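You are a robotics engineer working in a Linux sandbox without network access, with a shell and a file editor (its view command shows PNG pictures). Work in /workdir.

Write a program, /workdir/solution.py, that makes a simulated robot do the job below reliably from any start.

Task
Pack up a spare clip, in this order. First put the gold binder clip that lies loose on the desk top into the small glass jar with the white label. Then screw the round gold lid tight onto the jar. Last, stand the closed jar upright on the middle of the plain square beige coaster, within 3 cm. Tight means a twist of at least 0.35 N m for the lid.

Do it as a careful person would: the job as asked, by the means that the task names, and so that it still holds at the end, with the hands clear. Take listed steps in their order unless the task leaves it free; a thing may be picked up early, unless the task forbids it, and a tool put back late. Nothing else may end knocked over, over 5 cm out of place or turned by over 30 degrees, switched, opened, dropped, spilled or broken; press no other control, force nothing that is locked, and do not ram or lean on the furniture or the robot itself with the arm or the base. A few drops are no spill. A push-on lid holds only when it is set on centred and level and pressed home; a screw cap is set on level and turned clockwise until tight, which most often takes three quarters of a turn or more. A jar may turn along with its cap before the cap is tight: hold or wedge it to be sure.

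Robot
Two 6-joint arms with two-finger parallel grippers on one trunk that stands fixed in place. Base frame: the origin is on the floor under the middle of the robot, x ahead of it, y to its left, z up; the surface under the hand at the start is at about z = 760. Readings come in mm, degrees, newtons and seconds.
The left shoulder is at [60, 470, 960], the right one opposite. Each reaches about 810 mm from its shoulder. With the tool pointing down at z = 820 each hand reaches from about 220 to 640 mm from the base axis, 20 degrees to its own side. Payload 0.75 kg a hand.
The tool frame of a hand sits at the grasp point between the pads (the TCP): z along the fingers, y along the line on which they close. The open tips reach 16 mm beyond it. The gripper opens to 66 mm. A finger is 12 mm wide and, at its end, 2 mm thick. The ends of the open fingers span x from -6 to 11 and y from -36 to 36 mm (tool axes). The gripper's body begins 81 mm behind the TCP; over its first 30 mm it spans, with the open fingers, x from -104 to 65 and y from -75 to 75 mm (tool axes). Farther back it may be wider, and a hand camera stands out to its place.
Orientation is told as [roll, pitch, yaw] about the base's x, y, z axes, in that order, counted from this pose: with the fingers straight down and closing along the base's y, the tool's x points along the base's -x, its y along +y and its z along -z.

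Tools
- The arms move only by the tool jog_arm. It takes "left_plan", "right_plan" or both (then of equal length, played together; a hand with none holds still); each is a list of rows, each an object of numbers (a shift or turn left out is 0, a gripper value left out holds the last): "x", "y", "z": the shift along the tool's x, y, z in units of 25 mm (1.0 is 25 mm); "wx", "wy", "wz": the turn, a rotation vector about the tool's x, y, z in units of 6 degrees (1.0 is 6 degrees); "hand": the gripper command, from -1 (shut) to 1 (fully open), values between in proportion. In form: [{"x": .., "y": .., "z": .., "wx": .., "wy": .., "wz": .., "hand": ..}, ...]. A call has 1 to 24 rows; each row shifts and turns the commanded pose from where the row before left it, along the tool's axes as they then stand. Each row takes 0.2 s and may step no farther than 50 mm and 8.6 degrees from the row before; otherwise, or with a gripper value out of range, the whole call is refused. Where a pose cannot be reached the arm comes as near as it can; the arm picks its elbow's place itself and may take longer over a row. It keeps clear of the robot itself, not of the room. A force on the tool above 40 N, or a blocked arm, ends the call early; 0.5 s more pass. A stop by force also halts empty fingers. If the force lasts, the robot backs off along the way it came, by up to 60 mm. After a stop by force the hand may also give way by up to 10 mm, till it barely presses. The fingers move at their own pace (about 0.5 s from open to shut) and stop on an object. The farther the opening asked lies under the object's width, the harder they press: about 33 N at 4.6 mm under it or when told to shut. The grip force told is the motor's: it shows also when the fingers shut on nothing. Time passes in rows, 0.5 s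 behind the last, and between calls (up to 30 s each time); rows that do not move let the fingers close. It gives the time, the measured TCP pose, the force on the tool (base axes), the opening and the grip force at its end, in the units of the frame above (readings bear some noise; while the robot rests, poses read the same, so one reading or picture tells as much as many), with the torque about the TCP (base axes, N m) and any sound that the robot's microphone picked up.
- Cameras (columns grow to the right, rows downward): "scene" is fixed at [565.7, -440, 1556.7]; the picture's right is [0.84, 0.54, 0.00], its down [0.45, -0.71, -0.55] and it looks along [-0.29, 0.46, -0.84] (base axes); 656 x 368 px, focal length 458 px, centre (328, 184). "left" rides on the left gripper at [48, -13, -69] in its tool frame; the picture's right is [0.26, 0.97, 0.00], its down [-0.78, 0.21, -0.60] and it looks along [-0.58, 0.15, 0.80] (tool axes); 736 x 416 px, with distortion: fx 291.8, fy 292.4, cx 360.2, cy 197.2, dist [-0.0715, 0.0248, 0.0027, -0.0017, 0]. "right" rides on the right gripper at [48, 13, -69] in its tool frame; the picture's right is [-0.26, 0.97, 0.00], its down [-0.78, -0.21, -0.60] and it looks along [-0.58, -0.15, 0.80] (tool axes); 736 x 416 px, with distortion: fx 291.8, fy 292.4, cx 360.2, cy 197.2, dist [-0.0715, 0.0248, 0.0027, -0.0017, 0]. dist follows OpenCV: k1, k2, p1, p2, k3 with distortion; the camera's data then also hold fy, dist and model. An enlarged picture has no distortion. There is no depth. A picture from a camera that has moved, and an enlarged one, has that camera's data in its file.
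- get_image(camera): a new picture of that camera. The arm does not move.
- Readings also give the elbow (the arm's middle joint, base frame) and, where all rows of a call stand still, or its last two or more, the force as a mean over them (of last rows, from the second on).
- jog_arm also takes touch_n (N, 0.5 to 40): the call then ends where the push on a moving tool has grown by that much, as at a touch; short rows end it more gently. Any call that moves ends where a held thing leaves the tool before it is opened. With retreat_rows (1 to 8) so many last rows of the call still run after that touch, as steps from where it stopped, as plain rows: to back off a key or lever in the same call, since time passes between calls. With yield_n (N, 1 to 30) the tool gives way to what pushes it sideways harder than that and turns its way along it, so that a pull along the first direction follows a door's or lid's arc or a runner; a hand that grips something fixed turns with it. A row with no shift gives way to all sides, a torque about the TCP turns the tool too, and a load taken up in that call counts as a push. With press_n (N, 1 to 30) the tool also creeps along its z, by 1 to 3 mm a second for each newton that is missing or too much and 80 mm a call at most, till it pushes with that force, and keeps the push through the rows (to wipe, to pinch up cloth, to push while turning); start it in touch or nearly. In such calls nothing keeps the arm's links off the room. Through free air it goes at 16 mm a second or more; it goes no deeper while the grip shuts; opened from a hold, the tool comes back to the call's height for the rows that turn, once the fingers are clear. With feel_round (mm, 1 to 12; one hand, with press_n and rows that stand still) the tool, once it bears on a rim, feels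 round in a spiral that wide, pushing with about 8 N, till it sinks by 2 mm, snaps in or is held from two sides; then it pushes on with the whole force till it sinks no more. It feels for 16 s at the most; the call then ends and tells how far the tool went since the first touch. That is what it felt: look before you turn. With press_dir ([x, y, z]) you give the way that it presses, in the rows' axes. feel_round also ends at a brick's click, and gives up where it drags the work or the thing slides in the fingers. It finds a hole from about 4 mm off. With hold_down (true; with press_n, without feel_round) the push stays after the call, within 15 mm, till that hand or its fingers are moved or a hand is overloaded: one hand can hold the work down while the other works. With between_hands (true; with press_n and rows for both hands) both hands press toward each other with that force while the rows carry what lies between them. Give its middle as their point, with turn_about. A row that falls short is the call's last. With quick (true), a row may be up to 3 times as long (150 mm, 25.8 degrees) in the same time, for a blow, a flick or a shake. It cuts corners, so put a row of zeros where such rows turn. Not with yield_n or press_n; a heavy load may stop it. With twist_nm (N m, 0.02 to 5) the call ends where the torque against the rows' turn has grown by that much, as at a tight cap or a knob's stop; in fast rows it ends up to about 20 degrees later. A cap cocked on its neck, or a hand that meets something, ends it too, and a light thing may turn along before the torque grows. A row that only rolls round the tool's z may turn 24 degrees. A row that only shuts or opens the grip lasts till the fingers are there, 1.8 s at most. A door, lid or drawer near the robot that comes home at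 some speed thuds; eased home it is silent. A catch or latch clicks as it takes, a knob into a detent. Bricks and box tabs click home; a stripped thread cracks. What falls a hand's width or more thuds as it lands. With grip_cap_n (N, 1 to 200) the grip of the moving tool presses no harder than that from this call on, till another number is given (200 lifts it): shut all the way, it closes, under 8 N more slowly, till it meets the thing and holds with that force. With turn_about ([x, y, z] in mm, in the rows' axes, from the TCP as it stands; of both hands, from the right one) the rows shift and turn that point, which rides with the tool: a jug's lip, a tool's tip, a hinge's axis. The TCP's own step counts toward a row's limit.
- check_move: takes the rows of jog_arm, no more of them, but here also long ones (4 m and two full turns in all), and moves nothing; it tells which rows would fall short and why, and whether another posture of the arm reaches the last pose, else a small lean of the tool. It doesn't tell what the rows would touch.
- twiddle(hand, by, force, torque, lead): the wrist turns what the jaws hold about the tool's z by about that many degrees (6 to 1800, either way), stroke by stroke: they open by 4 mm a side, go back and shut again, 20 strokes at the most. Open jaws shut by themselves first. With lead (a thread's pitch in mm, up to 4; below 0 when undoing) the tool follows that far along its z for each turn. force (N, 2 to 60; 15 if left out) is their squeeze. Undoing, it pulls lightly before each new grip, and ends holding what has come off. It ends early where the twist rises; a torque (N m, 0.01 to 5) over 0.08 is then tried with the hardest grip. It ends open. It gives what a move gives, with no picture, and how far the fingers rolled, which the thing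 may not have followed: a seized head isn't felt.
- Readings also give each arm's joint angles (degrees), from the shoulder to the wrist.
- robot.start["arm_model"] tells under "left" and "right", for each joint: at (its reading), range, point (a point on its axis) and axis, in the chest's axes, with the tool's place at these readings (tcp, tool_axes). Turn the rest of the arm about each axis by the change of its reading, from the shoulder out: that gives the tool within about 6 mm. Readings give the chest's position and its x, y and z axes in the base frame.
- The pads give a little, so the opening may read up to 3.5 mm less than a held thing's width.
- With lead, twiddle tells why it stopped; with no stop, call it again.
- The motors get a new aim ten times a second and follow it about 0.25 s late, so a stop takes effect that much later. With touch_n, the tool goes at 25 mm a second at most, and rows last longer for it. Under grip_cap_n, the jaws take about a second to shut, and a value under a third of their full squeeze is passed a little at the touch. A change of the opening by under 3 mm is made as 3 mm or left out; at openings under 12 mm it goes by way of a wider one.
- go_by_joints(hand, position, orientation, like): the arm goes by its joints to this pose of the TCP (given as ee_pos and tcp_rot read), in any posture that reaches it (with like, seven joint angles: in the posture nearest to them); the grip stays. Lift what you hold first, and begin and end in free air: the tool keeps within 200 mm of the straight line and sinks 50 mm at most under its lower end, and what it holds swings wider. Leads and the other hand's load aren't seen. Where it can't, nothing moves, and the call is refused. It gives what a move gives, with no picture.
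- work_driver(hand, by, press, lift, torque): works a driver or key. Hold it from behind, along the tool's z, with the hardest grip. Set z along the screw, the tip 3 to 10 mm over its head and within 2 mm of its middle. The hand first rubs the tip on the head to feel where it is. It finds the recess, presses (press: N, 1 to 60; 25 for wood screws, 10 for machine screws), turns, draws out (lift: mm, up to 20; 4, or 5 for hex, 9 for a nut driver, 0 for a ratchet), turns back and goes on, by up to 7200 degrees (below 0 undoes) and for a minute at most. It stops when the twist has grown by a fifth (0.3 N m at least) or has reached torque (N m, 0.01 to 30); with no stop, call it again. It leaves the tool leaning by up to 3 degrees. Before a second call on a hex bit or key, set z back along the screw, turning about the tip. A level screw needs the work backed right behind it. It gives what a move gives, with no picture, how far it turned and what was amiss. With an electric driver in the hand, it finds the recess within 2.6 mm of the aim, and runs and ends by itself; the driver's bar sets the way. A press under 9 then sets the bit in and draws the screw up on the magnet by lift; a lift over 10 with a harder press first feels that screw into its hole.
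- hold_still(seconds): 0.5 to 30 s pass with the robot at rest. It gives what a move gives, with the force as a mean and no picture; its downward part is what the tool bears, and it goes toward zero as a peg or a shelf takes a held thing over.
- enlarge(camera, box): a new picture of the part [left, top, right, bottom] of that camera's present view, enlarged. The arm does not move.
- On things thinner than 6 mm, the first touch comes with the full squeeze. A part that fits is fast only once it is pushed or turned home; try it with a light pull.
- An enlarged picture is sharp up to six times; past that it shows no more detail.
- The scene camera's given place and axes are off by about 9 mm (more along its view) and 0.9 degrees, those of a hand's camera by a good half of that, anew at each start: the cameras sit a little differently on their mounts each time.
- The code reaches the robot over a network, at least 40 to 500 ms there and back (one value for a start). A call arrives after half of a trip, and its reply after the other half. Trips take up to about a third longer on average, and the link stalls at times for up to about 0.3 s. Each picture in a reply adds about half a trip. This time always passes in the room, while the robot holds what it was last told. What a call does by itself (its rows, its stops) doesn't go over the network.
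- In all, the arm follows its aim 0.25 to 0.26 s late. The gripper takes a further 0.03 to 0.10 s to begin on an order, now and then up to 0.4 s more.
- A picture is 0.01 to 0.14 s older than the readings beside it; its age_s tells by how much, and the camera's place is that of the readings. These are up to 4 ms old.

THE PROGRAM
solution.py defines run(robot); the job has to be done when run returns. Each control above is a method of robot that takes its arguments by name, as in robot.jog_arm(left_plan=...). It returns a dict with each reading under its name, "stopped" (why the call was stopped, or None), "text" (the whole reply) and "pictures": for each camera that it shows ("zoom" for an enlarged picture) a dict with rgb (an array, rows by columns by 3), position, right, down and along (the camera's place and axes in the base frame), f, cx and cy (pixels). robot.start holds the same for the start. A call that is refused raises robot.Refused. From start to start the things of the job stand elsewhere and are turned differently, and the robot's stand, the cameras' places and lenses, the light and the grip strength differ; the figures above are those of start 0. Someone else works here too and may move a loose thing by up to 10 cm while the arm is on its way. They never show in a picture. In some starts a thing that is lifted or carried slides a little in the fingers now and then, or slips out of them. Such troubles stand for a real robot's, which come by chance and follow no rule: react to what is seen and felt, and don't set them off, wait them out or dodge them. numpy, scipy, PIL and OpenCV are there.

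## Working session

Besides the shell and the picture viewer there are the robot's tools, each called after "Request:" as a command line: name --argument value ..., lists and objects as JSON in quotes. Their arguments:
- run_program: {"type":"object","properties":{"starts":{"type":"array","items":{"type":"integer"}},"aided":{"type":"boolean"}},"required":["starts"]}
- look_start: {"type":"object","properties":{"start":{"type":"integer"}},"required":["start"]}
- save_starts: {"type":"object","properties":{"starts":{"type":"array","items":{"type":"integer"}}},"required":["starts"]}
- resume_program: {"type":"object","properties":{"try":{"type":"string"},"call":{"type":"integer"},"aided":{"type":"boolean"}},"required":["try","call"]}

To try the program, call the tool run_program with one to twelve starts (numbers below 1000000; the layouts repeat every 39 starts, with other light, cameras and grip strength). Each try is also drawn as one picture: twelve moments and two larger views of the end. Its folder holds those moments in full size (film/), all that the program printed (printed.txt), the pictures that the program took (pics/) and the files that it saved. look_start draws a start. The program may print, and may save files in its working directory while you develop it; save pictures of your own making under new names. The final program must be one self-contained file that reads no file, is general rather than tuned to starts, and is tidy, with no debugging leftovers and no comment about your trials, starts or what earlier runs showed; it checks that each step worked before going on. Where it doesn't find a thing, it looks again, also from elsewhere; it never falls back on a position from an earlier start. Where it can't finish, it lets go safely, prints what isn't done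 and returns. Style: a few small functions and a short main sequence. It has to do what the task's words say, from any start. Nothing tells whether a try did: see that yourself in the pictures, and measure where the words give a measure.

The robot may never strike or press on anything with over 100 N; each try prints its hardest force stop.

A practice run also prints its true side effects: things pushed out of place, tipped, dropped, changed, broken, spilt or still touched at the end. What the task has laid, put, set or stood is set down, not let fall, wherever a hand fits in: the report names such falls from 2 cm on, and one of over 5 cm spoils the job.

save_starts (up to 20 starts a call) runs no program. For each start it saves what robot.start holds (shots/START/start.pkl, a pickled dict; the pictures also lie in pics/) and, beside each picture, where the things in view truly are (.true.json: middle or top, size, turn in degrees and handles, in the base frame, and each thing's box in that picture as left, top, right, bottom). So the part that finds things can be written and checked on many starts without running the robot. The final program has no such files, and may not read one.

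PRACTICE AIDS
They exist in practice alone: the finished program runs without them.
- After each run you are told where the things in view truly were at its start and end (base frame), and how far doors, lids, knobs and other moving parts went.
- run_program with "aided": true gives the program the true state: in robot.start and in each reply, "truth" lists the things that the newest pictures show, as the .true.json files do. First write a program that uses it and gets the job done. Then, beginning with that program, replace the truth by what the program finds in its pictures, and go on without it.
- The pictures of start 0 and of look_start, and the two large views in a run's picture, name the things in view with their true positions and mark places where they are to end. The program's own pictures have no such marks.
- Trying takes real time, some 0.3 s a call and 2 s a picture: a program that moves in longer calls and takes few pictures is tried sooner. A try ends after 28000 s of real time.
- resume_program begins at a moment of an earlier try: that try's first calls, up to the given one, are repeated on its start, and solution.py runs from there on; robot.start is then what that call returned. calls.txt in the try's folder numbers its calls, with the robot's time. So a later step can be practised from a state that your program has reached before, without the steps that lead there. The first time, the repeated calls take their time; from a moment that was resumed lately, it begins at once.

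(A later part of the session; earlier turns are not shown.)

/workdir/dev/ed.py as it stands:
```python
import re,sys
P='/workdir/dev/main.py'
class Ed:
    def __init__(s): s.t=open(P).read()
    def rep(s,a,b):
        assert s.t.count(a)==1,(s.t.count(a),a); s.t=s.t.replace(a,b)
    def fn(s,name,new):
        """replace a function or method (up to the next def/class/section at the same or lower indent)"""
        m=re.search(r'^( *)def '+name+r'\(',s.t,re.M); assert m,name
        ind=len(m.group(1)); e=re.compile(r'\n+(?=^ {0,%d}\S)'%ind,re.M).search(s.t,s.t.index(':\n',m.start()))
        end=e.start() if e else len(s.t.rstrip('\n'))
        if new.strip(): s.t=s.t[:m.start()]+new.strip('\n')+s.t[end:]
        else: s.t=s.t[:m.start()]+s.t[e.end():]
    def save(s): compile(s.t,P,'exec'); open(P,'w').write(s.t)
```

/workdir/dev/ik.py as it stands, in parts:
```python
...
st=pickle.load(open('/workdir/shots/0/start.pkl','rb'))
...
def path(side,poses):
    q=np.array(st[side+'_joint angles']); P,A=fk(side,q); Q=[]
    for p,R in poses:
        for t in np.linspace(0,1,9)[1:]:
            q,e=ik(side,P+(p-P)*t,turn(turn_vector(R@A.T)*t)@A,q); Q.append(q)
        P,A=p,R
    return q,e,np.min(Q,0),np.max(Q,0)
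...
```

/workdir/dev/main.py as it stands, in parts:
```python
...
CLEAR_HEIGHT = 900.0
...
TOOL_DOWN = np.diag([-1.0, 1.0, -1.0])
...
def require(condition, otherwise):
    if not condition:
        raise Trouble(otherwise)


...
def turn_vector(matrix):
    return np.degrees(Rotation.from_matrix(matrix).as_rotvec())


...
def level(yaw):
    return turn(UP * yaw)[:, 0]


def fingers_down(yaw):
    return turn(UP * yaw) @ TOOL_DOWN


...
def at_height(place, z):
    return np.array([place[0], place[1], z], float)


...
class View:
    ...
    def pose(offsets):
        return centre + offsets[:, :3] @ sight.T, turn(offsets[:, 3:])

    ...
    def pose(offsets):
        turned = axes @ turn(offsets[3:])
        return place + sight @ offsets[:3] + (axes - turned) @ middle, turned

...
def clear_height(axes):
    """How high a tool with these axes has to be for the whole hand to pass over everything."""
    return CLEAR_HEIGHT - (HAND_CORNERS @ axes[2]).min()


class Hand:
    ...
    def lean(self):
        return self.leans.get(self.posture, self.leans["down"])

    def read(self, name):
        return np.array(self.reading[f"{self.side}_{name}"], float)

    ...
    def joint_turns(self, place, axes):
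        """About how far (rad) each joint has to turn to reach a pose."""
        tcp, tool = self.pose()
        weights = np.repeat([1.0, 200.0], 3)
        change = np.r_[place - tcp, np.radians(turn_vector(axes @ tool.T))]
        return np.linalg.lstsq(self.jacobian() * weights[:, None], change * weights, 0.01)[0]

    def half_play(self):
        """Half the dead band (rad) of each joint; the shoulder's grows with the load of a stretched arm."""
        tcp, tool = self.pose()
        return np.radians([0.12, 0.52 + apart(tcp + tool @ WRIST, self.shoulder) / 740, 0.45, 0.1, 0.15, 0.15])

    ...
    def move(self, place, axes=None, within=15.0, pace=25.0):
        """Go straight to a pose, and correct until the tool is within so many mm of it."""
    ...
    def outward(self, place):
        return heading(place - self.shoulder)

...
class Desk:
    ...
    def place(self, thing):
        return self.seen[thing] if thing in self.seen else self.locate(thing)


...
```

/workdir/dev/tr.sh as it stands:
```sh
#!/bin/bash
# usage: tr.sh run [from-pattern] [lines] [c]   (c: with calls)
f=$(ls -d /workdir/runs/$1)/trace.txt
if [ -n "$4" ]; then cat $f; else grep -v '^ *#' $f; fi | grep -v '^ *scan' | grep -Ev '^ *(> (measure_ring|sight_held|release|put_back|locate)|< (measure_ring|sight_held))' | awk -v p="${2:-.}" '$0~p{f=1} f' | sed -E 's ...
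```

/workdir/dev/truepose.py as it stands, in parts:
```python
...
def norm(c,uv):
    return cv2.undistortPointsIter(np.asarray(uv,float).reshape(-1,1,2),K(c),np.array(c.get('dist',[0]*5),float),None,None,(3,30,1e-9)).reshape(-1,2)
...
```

```bash
cd /workdir && dev/tr.sh '014*' hold_jar 40 c
```

```text
 > hold_jar R [387.9 29. 833.2]
  #110 157.50 r 3 [379. 15.5 917. ] [2.5 -12.2 56.9] [-0.1 0.6 -8.8] [0.21, -0.23, 0.02] w 66.0 0.0
  #111 159.20 r 6 [319.7 -74.4 964.5] [2.2 -2. 56.8] [10.9 17.2 -0.2] [0.33, -0.12, 0.0] w 66.0 0.1
  #112 161.90 r 14 [332.9 -55.5 947.2] [2.9 -51. 54.3] [8.3 13.1 -3.4] [-0.23, 0.21, 0.16] w 66.0 0.0
  #113 162.80 r 5 [333.4 -55.7 947.4] [2.6 -51.6 54.3] [7.4 11. -4.1] [-0.05, -0.03, 0.02] w 66.0 0.2
  #114 163.60 r 5 [333.2 -55.6 947.5] [3. -51.6 53.9] [8.5 11.4 -3.1] [-0.23, 0.19, 0.21] w 66.0 0.2
  #115 164.40 r 5 [333.5 -55.8 947.7] [3.1 -51.7 53.8] [6.5 7. -2.4] [-0.22, 0.21, 0.22] w 66.0 0.0
  #116 165.20 r 5 [334.6 -54.9 949.4] [2.6 -52.5 53.9] [8.9 9.7 -2.5] [-0.2, 0.18, 0.16] w 66.0 0.0
  #117 166.00 r 5 [334.5 -55. 949.4] [2.6 -52.5 53.9] [8.9 9.9 -2.7] [-0.17, 0.21, 0.21] w 66.0 0.1
  #118 166.80 r 5 [334.4 -55.1 949.4] [2.6 -52.5 53.9] [7.9 9.2 -2.8] [-0.19, 0.21, 0.21] w 66.0 0.0
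  #119 167.60 r 5 [334.2 -55.1 949.4] [2.5 -52.5 54. ] [7.3 9.3 -3.2] [-0.12, 0.09, 0.12] w 66.0 0.1
  #120 168.40 r 5 [334.1 -55.2 949.4] [2.5 -52.5 54. ] [7.3 8.1 -2.3] [-0.13, 0.13, 0.15] w 66.0 0.1
  #121 169.20 r 5 [334. -55.2 949.5] [2.5 -52.5 54. ] [6.8 8.8 -2.6] [-0.14, 0.05, 0.14] w 66.0 0.0
  #122 169.90 r 5 [333.9 -55.3 949.5] [2.5 -52.5 54. ] [5.7 8. -3.1] [-0.16, 0.09, 0.1] w 66.0 0.1
  #123 170.80 r 5 [333.8 -55.3 949.6] [2.5 -52.5 54. ] [6.2 8.1 -2.8] [-0.11, 0.09, 0.12] w 66.0 0.0
  !!! TROUBLE hold_jar the right arm cannot reach [338. -46. 893.]
> clear_hands <class '__main__.Refused'>
   #124 171.50 l 1 {hand:1.00} [260.1 342. 984.6] [-2.6 -3.8 0.7] [2.6 -2.2 -0.5] [-0.1, -0.03, -0.01] w 66.0 0.0
  #125 172.30 l 1 {hand:1.00} [260.1 342. 984.6] [-2.6 -3.8 0.7] [4.1 -1.5 -0.8] [-0.03, -0.01, -0.02] w 66.0 0.0
   #126 173.10 r 1 {hand:1.00} [333.6 -55.4 949.7] [2.5 -52.5 54. ] [4.4 7.9 -2.8] [-0.06, 0.07, 0.1] w 66.0 0.1
  #127 173.90 r 1 {hand:1.00} [333.5 -55.4 949.9] [2.7 -52.5 53.8] [1.5 5.4 -3.7] [0.11, -0.2, -0.09] w 66.0 0.0
 #128 176.90 r 11 [369.2 -112.7 991.3] [2.4 -4.7 49.5] [-13.3 -13.6 -5.3] [0.3, -0.16, 0.0] w 66.0 0.1
 #129 179.90 r 12 [263.2 -338.1 995.4] [3.4 0. 0.1] [10.9 7. 1.6] [0.18, -0.25, 0.02] w 66.0 0.0
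> close_jar 
  #130 182.90 l 12 [440.8 166.7 959.7] [0.2 -3.5 -38.5] [-13.2 10.6 -3.9] [-0.26, -0.16, 0.01] w 66.0 0.0
 < locate [468.1 135.4 771. ]
  #132 186.00 l 12 [264.6 339.9 992.3] [-2.6 -3.9 -0.2] [9.7 -7.1 1. ] [-0.08, -0.37, -0.07] w 66.0 0.1
  #133 188.40 r 9 [366.4 -222.9 958.3] [2.2 -0.7 38.7] [-11. -10.2 -3.5] [0.17, -0.06, -0.09] w 66.0 0.0
 < locate [404. -197.7 764. ]
 > make_room {L:560 R:660} (([468.1 135.4 771. ] 105) ([404. -197.7 764. ] 95))
   #135 191.60 r 9 [263.1 -340. 989. ] [2.5 0.1 0.2] [10.8 8.1 1.8] [0.16, -0.28, 0.02] w 66.0 0.0
   #136 194.70 l 13 [358.9 73.3 992.9] [1.1 -2.7 -53.5] [-10.1 15.9 -5.6] [-0.2, -0.23, -0.01] w 66.0 0.0
  < locate [386.7 27.3 833.5]
  #138 196.70 l 6 [432.6 161.1 955.6] [-0.4 -3.2 -39.4] [12.3 -10.2 1. ] [0.22, 0.15, 0.0] w 66.0 0.1
 < locate [471.1 141.4 771. ]
 > sight_jar R
   #140 199.70 l 11 [264.1 338.9 988.1] [-2.7 -3.8 -0.3] [9. -7.3 1.2] [-0.13, -0.33, -0.07] w 66.0 0.1
   #141 203.30 r 15 [364.5 -17.9 988. ] [1.9 -3.9 56. ] [-15.6 -23.1 -7.7] [0.33, -0.08, -0.01] w 66.0 0.0
  < locate [383.7 29.3 833.5]
  > sight_ring R [383.7 29.3 833.5] R[5.5 -10.1 56.9]
```

```bash
cd /workdir && ls runs/014*/ && sed -n 108,116p runs/014*/calls.txt | cut -c1-400; cat > /tmp/a.py <<'E'
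import sys; sys.path.insert(0,'/workdir/dev')
from ik import *
m=st['arm_model']['right']
for k in m: print(k, np.array(m[k]).tolist())
def RR(r): return Rotation.from_euler('xyz',r,degrees=True).as_matrix()@TOOL_DOWN
print(path('right',[(np.array([319.7,-74.4,964.5]),RR([2.2,-2,56.8]))]))
print(path('right',[(np.array([319.7,-74.4,964.5]),RR([2.2,-2,56.8])),(np.array([334,-55,949.4]),RR([2.5,-52.5,54]))]))
print(path('right',[(np.array([319.7,-74.4,964.5]),RR([0,0,56.8])),(np.array([334,-55,949.4]),RR([0,-52.5,56.8]))]))
for z in (950,900,850,800):
  for d in (470,520,570,620):
    p=np.array([60,-470,z])+d*level(56.8)
    print(z,d,[path('right',[(p,RR([0,0,56.8])),(p,RR([0,-t,56.8]))])[0][[1,3,5]].round().tolist() for t in (0,30,50,70)])
E
python3 /tmp/a.py
```

```text
calls.txt
film
film.png
main_copy.py
pics
printed.txt
solution.py
trace.txt
v
108 155.9 s jog_arm
109 156.0 s enlarge
110 157.5 s jog_arm
111 159.2 s jog_arm
112 161.9 s jog_arm
113 162.8 s jog_arm
114 163.6 s jog_arm
115 164.4 s jog_arm
116 165.2 s jog_arm
at [51.39, 14.3, 0.0, 82.76, -0.01, 83.6, 51.23]
range [[-175.0, 175.0], [-104.0, 70.0], [0.0, 0.0], [2.0, 178.0], [-175.0, 175.0], [-105.0, 126.0], [-175.0, 175.0]]
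point [[60.0, -470.0, -48.1], [60.0, -470.0, 0.0], [60.0, -470.0, 0.0], [142.2, -367.0, 276.0], [266.1, -211.9, 251.4], [328.0, -134.4, 239.2], [327.3, -135.3, 134.4]]
axis [[0.0, 0.0, 1.0], [-0.7814, 0.624, 0.0], [0.0, 0.0, 0.0], [-0.7814, 0.624, 0.0], [0.6193, 0.7755, -0.1228], [-0.7814, 0.624, -0.0001], [-0.007, -0.0089, -0.9999]]
slides [False, False, False, False, False, False, False]
tcp [326.7, -136.2, 39.4]
tool_axes [[-1.0, -0.0019, 0.0062], [-0.002, 1.0, -0.0089], [-0.0062, -0.0089, -0.9999]]
(array([56., 23.,  0., 77.,  2., 79., -2.]), np.float64(7.219114195322618e-11), array([52., 15.,  0., 77.,  0., 79., -2.]), array([56., 23.,  0., 82.,  2., 83., 45.]))
(array([ 56.,   7.,   0., 119.,  37.,   1., -35.]), np.float64(1.3490942751081307e-12), array([ 52.,   7.,   0.,  77.,   0.,   1., -35.]), array([ 56.,  23.,   0., 119.,  37.,  83.,  45.]))
(array([ 56.,   7.,   0., 119.,  15.,   1., -15.]), np.float64(1.9667822925839573e-11), array([ 52.,   7.,   0.,  75.,  -0.,   1., -15.]), array([ 57.,  24.,   0., 119.,  15.,  83.,  45.]))
950 470 [[24.0, 78.0, 78.0], [8.0, 107.0, 35.0], [3.0, 123.0, 4.0], [7.0, 134.0, -31.0]]
950 520 [[35.0, 59.0, 86.0], [16.0, 95.0, 39.0], [11.0, 112.0, 7.0], [13.0, 124.0, -27.0]]
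950 570 [[53.0, 26.0, 101.0], [25.0, 81.0, 44.0], [19.0, 100.0, 11.0], [20.0, 112.0, -22.0]]
950 620 [[61.0, 11.0, 100.0], [36.0, 63.0, 51.0], [101.0, -63.0, 92.0], [28.0, 99.0, -17.0]]
900 470 [[27.0, 83.0, 70.0], [12.0, 112.0, 26.0], [10.0, 127.0, -6.0], [16.0, 136.0, -42.0]]
900 520 [[37.0, 66.0, 78.0], [20.0, 99.0, 30.0], [17.0, 115.0, -2.0], [21.0, 125.0, -36.0]]
900 570 [[51.0, 40.0, 89.0], [29.0, 85.0, 36.0], [24.0, 103.0, 3.0], [27.0, 113.0, -30.0]]
900 620 [[66.0, 11.0, 98.0], [95.0, -46.0, 101.0], [32.0, 89.0, 9.0], [122.0, -78.0, 66.0]]
850 470 [[31.0, 87.0, 63.0], [18.0, 115.0, 17.0], [18.0, 128.0, -16.0], [26.0, 135.0, -51.0]]
850 520 [[40.0, 70.0, 70.0], [25.0, 102.0, 23.0], [24.0, 117.0, -10.0], [30.0, 124.0, -44.0]]
850 570 [[52.0, 47.0, 81.0], [33.0, 88.0, 29.0], [30.0, 104.0, -4.0], [35.0, 112.0, -37.0]]
850 620 [[70.0, 11.0, 95.0], [42.0, 72.0, 36.0], [116.0, -68.0, 82.0], [128.0, -77.0, 59.0]]
800 470 [[36.0, 89.0, 56.0], [25.0, 116.0, 9.0], [27.0, 128.0, -25.0], [37.0, 133.0, -60.0]]
800 520 [[44.0, 72.0, 64.0], [32.0, 103.0, 15.0], [32.0, 116.0, -18.0], [40.0, 122.0, -52.0]]
800 570 [[56.0, 50.0, 74.0], [39.0, 89.0, 22.0], [37.0, 104.0, -11.0], [43.0, 110.0, -44.0]]
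800 620 [[75.0, 11.0, 91.0], [47.0, 73.0, 30.0], [44.0, 90.0, -4.0], [48.0, 98.0, -36.0]]
```

```bash
cd /workdir && cat > /tmp/e.py <<'E'
import sys; sys.path.insert(0,'/workdir/dev')
from ed import Ed
e=Ed()
e.fn('travel','''
    def swing(self, place, axes, bend):
        """Go by the joints, which lets the wrist pass through straight, to a pose with the wrist bent about so far."""
        before = self.read("joint angles")
        orientation = Rotation.from_matrix(self.lean.T @ axes @ TOOL_DOWN).as_euler("xyz", degrees=True)
        self.reading = self.robot.go_by_joints(hand=self.side, position=place.tolist(), orientation=orientation.tolist(),
                                               like=[*before[:4].tolist(), 0, bend, 0])
        require(not self.reading["stopped"], f"the {self.side} arm was stopped: {self.reading['stopped']}")
        self.play = np.clip(self.joint_turns(place, axes), -self.half_play(), self.half_play())

    def travel(self, place, axes, within=15.0, posture="down"):
        """Go to a pose above everything on the desk; wide turns go by way of a pose with the fingers down."""
        tcp, tool = self.pose()
        if tcp[2] < clear_height(tool) - 15:
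            self.move(at_height(tcp, clear_height(tool)))
        if posture != self.posture or np.linalg.norm(turn_vector(axes @ tool.T)) > 100:
            yaw = self.outward((tcp + place) / 2)
            station = at_height(self.shoulder + 470 * level(yaw), CLEAR_HEIGHT + 60)
            self.swing(station, fingers_down(yaw), bend=80)
            if posture == "side":
                self.swing(station, axes, bend=-30)
        self.posture = posture
        if place[2] < clear_height(axes) - 15:
            self.move(at_height(place, clear_height(axes)), axes)
        self.move(place, axes, within)
''')
e.save()
E
python3 /tmp/e.py; tail -2 runs/014*/trace.txt; cat solution.py
```

```text
  #298 398.00 r 1 {hand:1.00} [ 263.6 -339.8  995.4] [ 2.6  0.1 -0.1] [ 9.8  6.  -0.2] [0.07, -0.27, 0.03] w 66.0 0.0
real 506.70
import sys; sys.path.insert(0,'/workdir/dev')
from harness import run
```

Request:
run_program --starts '[23]' --aided true

```text
start 23: the program ran to its end; ended at 782 s after 546 calls; force stops 0; side effects: none; picture: runs/015_start23/film.png
truly, at the start (base frame, mm): binder clip middle [335.0, 112.0, 768.0], turned -149.0 degrees; bead jar top [390.0, 32.0, 764.0], turned -60.0 degrees; clip jar middle [390.0, 32.0, 804.0], turned -60.0 degrees; chipboard blank middle [408.0, -199.0, 762.0], turned 25.0 degrees; washi tape roll middle [550.0, -220.0, 767.0], turned -90.0 degrees; lid middle [470.0, 140.0, 767.0], turned -90.0 degrees; chipboard divider middle [615.0, -104.0, 761.0], turned -92.0 degrees; rubber stamp middle [540.0, 260.0, 792.0], turned -90.0 degrees; chipboard divider middle [615.0, 6.0, 761.0], turned -90.0 degrees; ink pad lid middle [540.0, 360.0, 776.0], turned -90.0 degrees; ink pad middle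 [540.0, 360.0, 768.0], turned -90.0 degrees; chipboard divider middle [615.0, 116.0, 761.0], turned -88.0 degrees; artificial succulent middle [695.0, -403.0, 827.0], turned -90.0 degrees
truly, at the end (base frame, mm): binder clip middle [394.0, 41.0, 779.0], turned 94.0 degrees; bead jar top [395.0, 41.0, 764.0], turned -59.0 degrees; clip jar middle [395.0, 41.0, 804.0], turned -59.0 degrees; chipboard blank middle [408.0, -199.0, 762.0], turned 25.0 degrees; ink pad lid middle [540.0, 360.0, 776.0], turned -90.0 degrees; ink pad middle [540.0, 360.0, 768.0], turned -90.0 degrees; lid middle [395.0, 41.0, 847.0], turned -125.0 degrees; rubber stamp middle [540.0, 260.0, 792.0], turned -90.0 degrees; ink pad lid middle [540.0, 470.0, 776.0], turned -90.0 degrees; washi tape roll middle [550.0, -220.0, 767.0], turned -90.0 degrees; paint brush middle [280.0, 700.0, 764.0], turned -90.0 degrees; sponge middle [495.0, 645.0, 776.0]
truly, parts that move: stapler arm turns from 0 (shut) to 9 (open) degrees: -0 at the start, -0 to -0 on the way, -0 at the end
Retreating: row 1 steps farther than a row can; nothing moved
Retreating: the jar is not where it was
Retreating: the jar is not where it was
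Retreating: the lid does not go over the neck
Retreating: the lid took a twist of only 0.26 N m
Not done: close jar, stand jar on coaster
```

```bash
cd /workdir && dev/tr.sh '015*' hold_jar 130 c | cut -c1-230; tail -1 runs/015*/trace.txt
```

```text
 > hold_jar R [388.5 29. 832.9]
  #109 147.60 r 3 [378.9 12.7 917.7] [2.4 -12.1 56.7] [1. 0.2 -8.2] [0.31, -0.08, 0.0] w 66.0 0.0
  #110 148.80 r 0 {hand:right position:(318.62 -77.42 960.00) orientation:(2.32 -0.84 56.62) like:(55.60 40.30 0.00 56.90 0 80 0)} [318.9 -75.6 938.9] [2.5 1.3 56.9] [10.9 17.5 -1.2] [0.27, 
  #111 151.70 r 0 {hand:right position:(318.62 -77.42 960.00) orientation:(7.05 -70.71 50.01) like:(55.70 25.70 0.00 77.00 0 -30 0)} [319.6 -78. 942.7] [6.4 -68.2 50.4] [9.1 10.8 -7.6] [-0.2
  #112 152.90 r 3 [338.4 -46.2 935.7] [6.4 -70.9 50.8] [-5.3 -10.8 5.2] [-0.31, 0.19, 0.03] w 66.0 0.1
  #113 154.10 r 3 [339.1 -45. 892.4] [6.8 -70.7 50.3] [1.4 0.9 6.7] [-0.37, 0.19, 0.03] w 66.0 0.1
  #114 155.80 r 6 [341.7 -41.2 827.5] [7.3 -70.5 49.7] [-4.3 -8.6 8.6] [-0.31, 0.19, 0.05] w 66.0 0.2
   fit_ring v115 -> ([404.6 22.1 833.2] n[-3.2 2.7] 0.60)
  lean R[0.7 1.7 0. ]
  #116 157.90 r 4 [375.4 -19. 812.1] [-5.2 -70.8 61.7] [-7.4 -9.3 7.1] [0.33, -0.17, -0.07] w 66.0 0.0
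  #117 158.90 r 2 [376.5 -21.1 808.8] [-6.2 -69.9 62.7] [1.3 3.3 3.4] [0.31, -0.12, -0.1] w 66.0 0.1
   fit_ring v118 -> ([402.5 20.5 831.9] n[0.4 -0.6] 0.52)
  lean R[0.1 1.3 0. ]
  #119 160.30 r 2 [383.8 -10.3 802.6] [-3.5 -70.4 59.7] [-6.2 -9.9 7.9] [0.25, -0.22, 0.08] w 66.0 0.2
   fit_ring v120 -> ([401.8 20.9 831.5] n[-0.5 -0.2] 0.47)
  lean R[-0.1 1.8 0. ]
  #121 162.30 r 5 [397.4 14.1 804.4] [-4.3 -70.5 60.7] [-7. -11. 7.7] [0.29, -0.13, -0.08] w 66.0 0.0
  #122 163.30 r 2 [397.9 15.2 805. ] [-5.3 -70.7 61.6] [-5.7 -9.3 9.2] [-0.29, 0.2, 0.06] w 66.0 0.1
  #123 164.80 r 1 {hand:-1.00} [397.6 16.2 805.3] [-5.1 -70.9 61.5] [-8. -10.6 7.2] [0.19, -0.1, -0.07] w 55.2 26.6
  TRUE clip jar [390, 32, 804] -59 0
 > seat_lid [388.5 29. 832.9] [474.2 137.5 771. ]
  > sight_ring L [388.5 29. 832.9] R[0. 0. -38.8]
   #124 168.20 l 14 [369.6 49.2 916.8] [0.3 -3.2 -38. ] [-11.4 16.9 -2.2] [-0.34, -0.13, 0.04] w 66.0 0.1
   TRUE binder clip [391, 32, 779] 94 90
   TRUE clip jar [391, 33, 804] -59 0
    fit_ring v125 -> ([386.9 26.7 834.3] n[0.7 0.4] 0.80)
   lean R[2. 1.5 0. ]
   #126 170.10 l 3 [372. 38.3 885.4] [-0.7 -2.2 -39.4] [-11.2 15. 0.1] [0.36, 0.12, -0.02] w 66.0 0.0
    fit_ring v127 -> ([388.1 26.6 833.4] n[-0.8 -0.2] 0.82)
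   lean R[1.8 2.3 0. ]
  < sight_ring [387.4 26.4 833.2]
  #128 171.70 l 3 [374.6 35. 915.4] [-0.8 -2.9 -39.4] [-0.2 0.3 -7.1] [-0.32, -0.18, 0.01] w 66.0 0.1
  #129 173.70 l 7 [478.9 135.6 928.6] [-0.6 -4.1 -38.7] [-5.5 3.2 -2.6] [0.1, -0.08, 0.0] w 66.0 0.1
  #130 174.90 l 3 [477.1 135.2 889.8] [-0.4 -2.8 -38.7] [3.9 -2. 5.1] [0.12, 0.31, -0.04] w 66.0 0.1
  TRUE binder clip [391, 33, 779] 94 90
  > sight_lid L [474.2 137.5 760. ] R[0. 0. -38.8] (135 75 42)
   #131 175.90 l 2 [474.5 136.3 889.9] [0.3 -2.1 -38.7] [3.1 -0.9 -4.4] [-0.28, -0.22, -0.02] w 66.0 0.1
   fit_solid v132 -> ([468.9 138.5 763.7] R[0. 0. 0.] 0.97)
   #133 177.90 l 4 [472.8 136.5 836.6] [0. -2.6 -38.6] [3.7 -2.5 4.9] [0.3, 0.2, 0.0] w 66.0 0.1
   fit_solid v134 -> ([468.2 136.8 762.1] R[0. 0. 0.] 0.98)
   #135 179.80 l 3 [467.8 135.8 796. ] [0. -2.2 -38.7] [3.6 -1.2 4.3] [0.15, 0.34, 0.05] w 66.0 0.0
   TRUE clip jar [391, 34, 804] -59 0
   #136 180.80 l 2 [467.4 136.2 795.7] [0.1 -2.1 -39.1] [12.8 -10.8 -4.7] [0.2, 0.19, -0.06] w 66.0 0.2
   #137 181.80 l 2 [469. 135.2 802.1] [0. -2.8 -38.7] [6.8 -4.4 -8.3] [-0.28, -0.18, 0.03] w 66.0 0.1
   fit_solid v138 -> ([468. 135.9 761.6] R[0. 0. 0.] 0.98)
  < sight_lid [468. 135.9 761.6]
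  > take L [468. 135.9 765.6] R[0. 0. -38.8] (43.80 48.80)
   #139 183.40 l 2 [470.3 134.2 796.2] [0.1 -3.1 -38.7] [-0.6 1.1 4.4] [0.15, 0.33, 0.04] w 66.0 0.1
   #140 184.80 l 4 [471. 133.7 783.1] [0.1 -3.3 -38.6] [2. -2.2 4.7] [0.15, 0.33, 0.06] w 66.0 0.1
   #141 186.30 l 1 {hand:-1.00} [470.8 134. 782.4] [0.1 -3.2 -38.6] [-1.5 1. 5.3] [-0.05, 0.13, -0.03] w 46.0 25.8
   TRUE lid [470, 141, 768] -90 0
  > bring_to_mouth L [387.4 26.4 833.2] .. .. ([3.5 -0.2 20.8] R[-0. 0.3 -38.6]) R[-0. -0.3 -38.6] -3
> clear_hands <class '__main__.Refused'>
  #142 187.60 l 3 [475.3 130.3 808.2] [0.1 -3.3 -38.6] [-1. 0.7 -7.7] [-0.28, -0.24, -0.01] w 46.0 25.9
  TRUE lid [475, 137, 793] -90 0
  #143 189.20 l 5 [473.7 131.9 785.2] [0.1 -3.9 -38.6] [3.3 -1.8 5.1] [0.17, 0.29, 0.05] w 46.0 25.9
  TRUE lid [473, 139, 770] -90 1
  #144 190.20 l 2 [471.4 133.3 782.5] [0.1 -3.1 -38.6] [1.6 -1.6 3.2] [-0.12, -0.26, 0.0] w 46.0 26.1
  TRUE lid [471, 140, 768] -90 0
   #145 191.20 l 1 {hand:1.00} [470.7 134. 781.2] [0.1 -3. -38.6] [3.3 -2.5 5.2] [0.16, 0.31, 0.03] w 66.0 0.1
   TRUE lid [471, 141, 767] -90 0
   #146 192.70 l 5 [474.3 131.1 836.7] [0.2 -2.7 -38.6] [-0.4 0.6 -7.8] [-0.2, -0.27, -0.03] w 66.0 0.0
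  #147 193.50 l 1 {hand:1.00} [474.4 130.9 837.2] [0.2 -2.7 -38.6] [0.2 -0.6 -8.1] [-0.13, -0.27, -0.01] w 66.0 0.0
  #148 195.10 l 5 [476.6 128.4 896.5] [0. -3.6 -38.6] [0.8 -0.4 -7.5] [-0.15, -0.33, 0.02] w 66.0 0.0
 #149 196.10 l 2 [477.7 127.6 919.3] [0. -4.3 -38.7] [0.2 0.1 -8. ] [-0.31, -0.24, -0.03] w 66.0 0.0
 #150 199.50 l 14 [261.1 341. 987.7] [-3.1 -3.8 0. ] [8.1 -6.8 1.3] [-0.16, -0.28, -0.04] w 66.0 0.0
 TRUE binder clip [392, 33, 779] 94 90
   #151 200.30 r 1 {hand:1.00} [398.2 17.8 805.2] [-5.3 -71.1 61.8] [-1.4 -1.5 4.8] [-0.08, 0.08, 0.03] w 66.0 0.1
   #152 201.90 r 5 [366.9 -27.6 822.4] [-5.7 -70.3 62.3] [7. 10.2 -12.3] [-0.31, 0.22, 0.08] w 66.0 0.1
  #153 202.60 r 1 {hand:1.00} [366.9 -27.7 822.5] [-5.7 -70.3 62.3] [6.7 9.3 -11.7] [-0.31, 0.17, 0.07] w 66.0 0.0
  #154 204.20 r 5 [339.8 -71.3 843.4] [-5.9 -70.6 62.5] [4.9 8.8 -12.6] [-0.32, 0.21, -0.1] w 66.0 0.0
 #155 205.80 r 5 [338.2 -74.4 931.6] [-5.6 -70.3 62.2] [4.3 5.9 -11.2] [0.31, -0.14, -0.09] w 66.0 0.1
 #156 208.80 r 0 {hand:right position:(375.91 -121.82 960.00) orientation:(-1.32 -1.30 47.80) like:(54.00 11.80 0.00 132.30 0 80 0)} [373.6 -123.3 954.4] [-1.4 -0.4 48. ] [-13.4 -12.9 -3.5] 
 #157 211.60 r 11 [259.4 -339.7 977.8] [2.1 2. 0. ] [10.3 8. 0.7] [0.07, -0.13, 0.07] w 66.0 0.0
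> close_jar 
  #158 214.60 l 12 [440.7 165.8 958.8] [-0.2 -3.6 -38.8] [-14.3 12.3 -3.7] [-0.34, -0.19, 0.07] w 66.0 0.0
 < locate [471.2 136.5 771. ]
  #160 217.80 l 12 [260.9 340.4 994.1] [-2.8 -3.9 -0.2] [8.9 -8.2 1.3] [-0.15, -0.31, -0.07] w 66.0 0.1
  #161 220.20 r 9 [364.3 -222. 953.6] [2.5 0.1 39.1] [-11.3 -9.8 -3.6] [0.23, -0.19, -0.04] w 66.0 0.0
 < locate [405.3 -198.5 764. ]
 > make_room {L:560 R:660} (([471.2 136.5 771. ] 105) ([405.3 -198.5 764. ] 95))
   #163 223.30 r 9 [263.3 -339.4 987.5] [2.7 0.9 0.3] [11.5 8.1 1.6] [0.23, -0.29, -0.05] w 66.0 0.0
   #164 226.50 l 13 [356.7 72.7 992.8] [1.3 -3.3 -53.6] [-10.7 15.7 -5.6] [-0.23, -0.11, 0.02] w 66.0 0.0
  < locate [387.7 29.8 833.5]
  #166 228.70 l 7 [437.7 165.9 963. ] [-0.4 -3.5 -38.9] [11. -9.9 2.4] [0.25, 0.13, 0.03] w 66.0 0.0
 < locate [472.2 143.5 771. ]
 > sight_jar R
   #168 231.80 l 11 [260.6 339.7 986.1] [-3.2 -3.4 0.5] [8.9 -7.6 2.4] [-0.07, -0.37, -0.03] w 66.0 0.0
   #169 235.30 r 15 [365.5 -16.4 985.2] [2.2 -3.1 56.3] [-15.1 -23.7 -7.6] [0.14, -0.26, -0.05] w 66.0 0.1
  < locate [385.7 30.8 833.5]
  > sight_ring R [385.7 30.8 833.5] R[5.5 -10.1 56.8]
   #171 237.10 r 5 [367.3 3.7 894.8] [2.3 -10.4 56.6] [14.3 22.4 -0.5] [-0.31, 0.1, 0.03] w 66.0 0.1
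   #172 238.10 r 2 [367.6 5.5 912.4] [2.6 -11.9 56.7] [-0.5 1.2 -8.6] [0.21, -0.27, 0.02] w 66.0 0.0
    fit_ring v173 -> ([388.5 31. 833.2] n[0.1 0.4] 0.85)
   lean R[-1.5 -1.6 -0. ]
   #174 240.00 r 3 [379.5 17.8 888.6] [1.9 -12. 56.6] [-13.1 -19.4 -1.4] [0.23, -0.15, -0.05] w 66.0 0.0
   #175 241.00 r 2 [379. 16.3 885.9] [2. -11.6 56.6] [11.2 16.8 -2.1] [-0.05, -0.09, -0.05] w 66.0 0.0
    fit_ring v176 -> ([389.2 31.5 833.1] n[-0.4 -0.1] 0.85)
   lean R[-1.6 -1.2 0. ]
  < sight_ring [388.9 31.4 833. ]
 < sight_jar [388.9 31.4 833. ]
 > hold_jar R [388.9 31.4 833. ]
  #177 242.60 r 3 [379.5 17.4 913.8] [2.1 -11.5 56.3] [0.3 -0.4 -8.3] [0.27, -0.17, 0.03] w 66.0 0.1
  #178 243.90 r 0 {hand:right position:(317.88 -76.93 960.00) orientation:(1.91 -0.72 56.74) like:(56.00 41.90 0.00 54.50 0 80 0)} [317.9 -75.3 939.5] [2. 1.5 56.8] [11.2 17.4 0. ] [0.25, -0
  #179 246.80 r 0 {hand:right position:(317.88 -76.93 960.00) orientation:(5.77 -70.63 51.32) like:(56.00 25.70 0.00 76.80 0 -30 0)} [319. -78. 943.1] [5.8 -68.3 50.9] [9.3 11. -6.9] [-0.25,
  #180 248.00 r 3 [338.3 -45.2 934.8] [-5.1 -71. 61.8] [-6. -9.8 5.9] [-0.35, 0.2, 0.07] w 66.0 0.1
  #181 249.20 r 3 [339.3 -43.7 891.4] [-5.4 -70.5 62. ] [0.1 0. 7. ] [-0.28, 0.26, -0.07] w 66.0 0.0
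  #182 251.00 r 6 [343.6 -36.9 829.2] [-4.4 -71.4 60.8] [-5.4 -8.4 8.7] [-0.32, 0.22, -0.08] w 66.0 0.0
  #183 252.00 r 2 [341.5 -36.8 828.5] [-5.1 -71.3 62.1] [3.5 8.4 -9.2] [-0.17, 0.16, -0.06] w 66.0 0.0
  #184 252.90 r 2 [343.2 -40.7 826.7] [-4.4 -70.9 60.5] [5.2 8.6 -10.5] [-0.12, 0.07, 0.05] w 66.0 0.0
   fit_ring v185 -> ([406.1 23.5 831.1] n[0.1 0.8] 0.63)
  lean R[0.7 1.7 0. ]
  #186 255.00 r 4 [377.7 -16.5 813.5] [-6.4 -70.7 62.6] [-8.2 -8.4 7.3] [0.19, -0.11, 0.01] w 66.0 0.0
  #187 256.00 r 2 [378. -18.3 811.1] [-5.1 -70.5 61.5] [1. 3.7 4.6] [0.06, -0.03, -0.06] w 66.0 0.0
   fit_ring v188 -> ([403.2 22.1 832. ] n[0.5 -0.4] 0.51)
  lean R[0.4 1.3 0. ]
  #189 257.40 r 2 [383.1 -7.7 805. ] [-3.3 -70.3 60.2] [-8.2 -9.5 7.2] [0.26, -0.14, -0.1] w 66.0 0.0
   fit_ring v190 -> ([402.6 22.9 832. ] n[-0.3 -0.4] 0.47)
  lean R[-0. 1.6 0. ]
  #191 259.40 r 5 [400.2 16.1 805.6] [-3. -70.4 59.3] [-6.2 -11.5 7.6] [0.26, -0.17, 0.07] w 66.0 0.0
  #192 260.40 r 2 [400. 16.9 805.9] [-3.7 -70.6 60.3] [-4.3 -7.5 7.5] [-0.26, 0.24, -0.03] w 66.0 0.1
  #193 261.90 r 1 {hand:-1.00} [399.8 17.4 806.1] [-4.6 -70.9 61. ] [-3.4 -6.6 5.4] [-0.01, -0.07, 0.09] w 55.2 26.1
  TRUE clip jar [393, 34, 804] -60 0
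 > seat_lid [388.9 31.4 833. ] [472.2 143.5 771. ]
  > sight_ring L [388.9 31.4 833. ] R[0. 0. -38.4]
   #194 265.30 l 14 [368.8 53. 915.3] [0.2 -3.2 -38. ] [-11. 16.4 -2.5] [-0.35, -0.16, 0.02] w 66.0 0.1
   TRUE binder clip [392, 34, 779] 94 90
    fit_ring v195 -> ([389. 28. 834.3] n[0.6 -0.1] 0.80)
   lean R[1.7 1.7 0. ]
   #196 267.20 l 3 [375.1 38.3 886.2] [0.3 -2.5 -38.9] [-10.2 15.2 0. ] [0.34, 0.11, -0.02] w 66.0 0.1
real 1295.72
```

```bash
cd /workdir && grep -n 'TROUBLE\|> seat_lid\|> screw_lid\|> bring_to' runs/015*/trace.txt; awk '/> bring_to_mouth/{n++} n==3' runs/015*/trace.txt | head -20 | sed -E 's/([^ ]) +/\1 /g' | cut -c1-200
```

```text
164: > bring_to_mouth L [376.7  19.2 834.6] .. .. ([ 3.4  0.2 23.7] R[ -31.8   -0.  -177.2]) R[-98.6   7.4 141.8] 4 tipped
258: > seat_lid  [388.5  29.  832.9] [474.2 137.5 771. ]
293:  > bring_to_mouth L [387.4  26.4 833.2] .. .. ([ 3.5 -0.2 20.8] R[ -0.    0.3 -38.6]) R[ -0.   -0.3 -38.6] -3
391: > seat_lid  [388.9  31.4 833. ] [472.2 143.5 771. ]
425:  > bring_to_mouth L [388.7  27.9 833.1] .. .. ([ 0.9 -0.5 17.5] R[  0.1   0.1 -38.3]) R[  0.1  -0.1 -38.3] -3
447:   !!! TROUBLE bring_to_mouth the jar is not where it was
545: > seat_lid  [390.8  32.1 832.9] [470.2 144.5 771. ]
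582:  > bring_to_mouth L [390.3  29.4 833.2] .. .. ([ 0.5  0.2 20.2] R[  0.2  -0.5 -38.3]) R[  0.2   0.5 -38.3] -3
605:   !!! TROUBLE bring_to_mouth the jar is not where it was
701: > seat_lid  [391.8  34.7 832.6] [469.2 137.5 771. ]
737:  > bring_to_mouth L [389.   33.  832.8] .. .. ([ 3.2  0.6 17.6] R[  0.    0.2 -39.2]) R[  0.   -0.2 -39.2] -3
814:  !!! TROUBLE seat_lid the lid does not go over the neck
911: > seat_lid  [391.2  37.6 832.8] [470.2 145.5 771. ]
948:  > bring_to_mouth L [391.   35.  832.7] .. .. ([ 3.6  0.1 20.7] R[  0.1   0.1 -38.4]) R[  0.1  -0.1 -38.4] -3
984: > screw_lid L [391.5  35.8 843.9] 6.89
1083:  !!! TROUBLE screw_lid the lid took a twist of only 0.26 N m
  > bring_to_mouth L [388.7 27.9 833.1] .. .. ([ 0.9 -0.5 17.5] R[ 0.1 0.1 -38.3]) R[ 0.1 -0.1 -38.3] -3
   #212 285.10 l 7 [475.2 131.3 915.5] [ 0.5 -3.5 -38.8] [ 0.1 0.7 -8.1] [-0.13, -0.34, -0.01] w 45.8 26.6
   TRUE lid [477, 136, 904] -91 0
   #213 287.10 l 7 [391.6 27.6 935.6] [ 0.6 -5.9 -38.6] [-12.9 18.9 -5.1] [-0.36, -0.1, -0.07] w 45.8 26.0
   TRUE binder clip [393, 35, 779] 94 90
   TRUE lid [395, 34, 923] -91 2
   #214 288.30 l 3 [390.6 26.3 891. ] [ 0.6 -3.9 -38.2] [ 2.6 -2.3 4.6] [0.34, 0.1, -0.07] w 45.8 25.6
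   TRUE lid [394, 33, 879] -90 1
   > sight_held L .. [ 0.9 -0.5 17.5] R[ 0.1 0.1 -38.3] (2 2 1 0 0 0)
    fit_solid v215 -> ([390.5 26.8 872.8] R[ 0.1 -0.3 0.1] 0.88)
   < sight_held ([ 0.5 -0.1 18.1] R[ 0.1 0.1 -38.3])
   fit_ring v216 -> ([389.2 29.2 835.2] n[0. 0.] 0.35)
   #217 290.40 l 3 [388.4 27.5 877.5] [ 0.4 -3.5 -38.3] [ 2.8 -3.3 5. ] [0.35, 0.12, 0.0] w 45.8 26.1
   TRUE lid [391, 34, 865] -90 1
   #218 291.40 l 2 [389.2 29.3 874.6] [ 0.4 -3.4 -38.3] [ 7.7 -11.7 -4.3] [-0.29, -0.12, 0.06] w 45.8 26.0
   TRUE lid [392, 36, 863] -90 1
   #219 292.40 l 2 [390. 30.2 877.9] [ 0.3 -3.8 -38.3] [ 14. -21. -1.9] [0.34, 0.11, 0.02] w 45.8 26.3
   TRUE lid [393, 37, 866] -90 0
   > sight_held L .. [ 0.5 -0.1 18.1] R[ 0.1 0.1 -38.3] (2 2 1 0 0 0)
    fit_solid v220 -> ([384.8 32.1 864.7] R[-0.1 -0. -0. ] 0.83)
```

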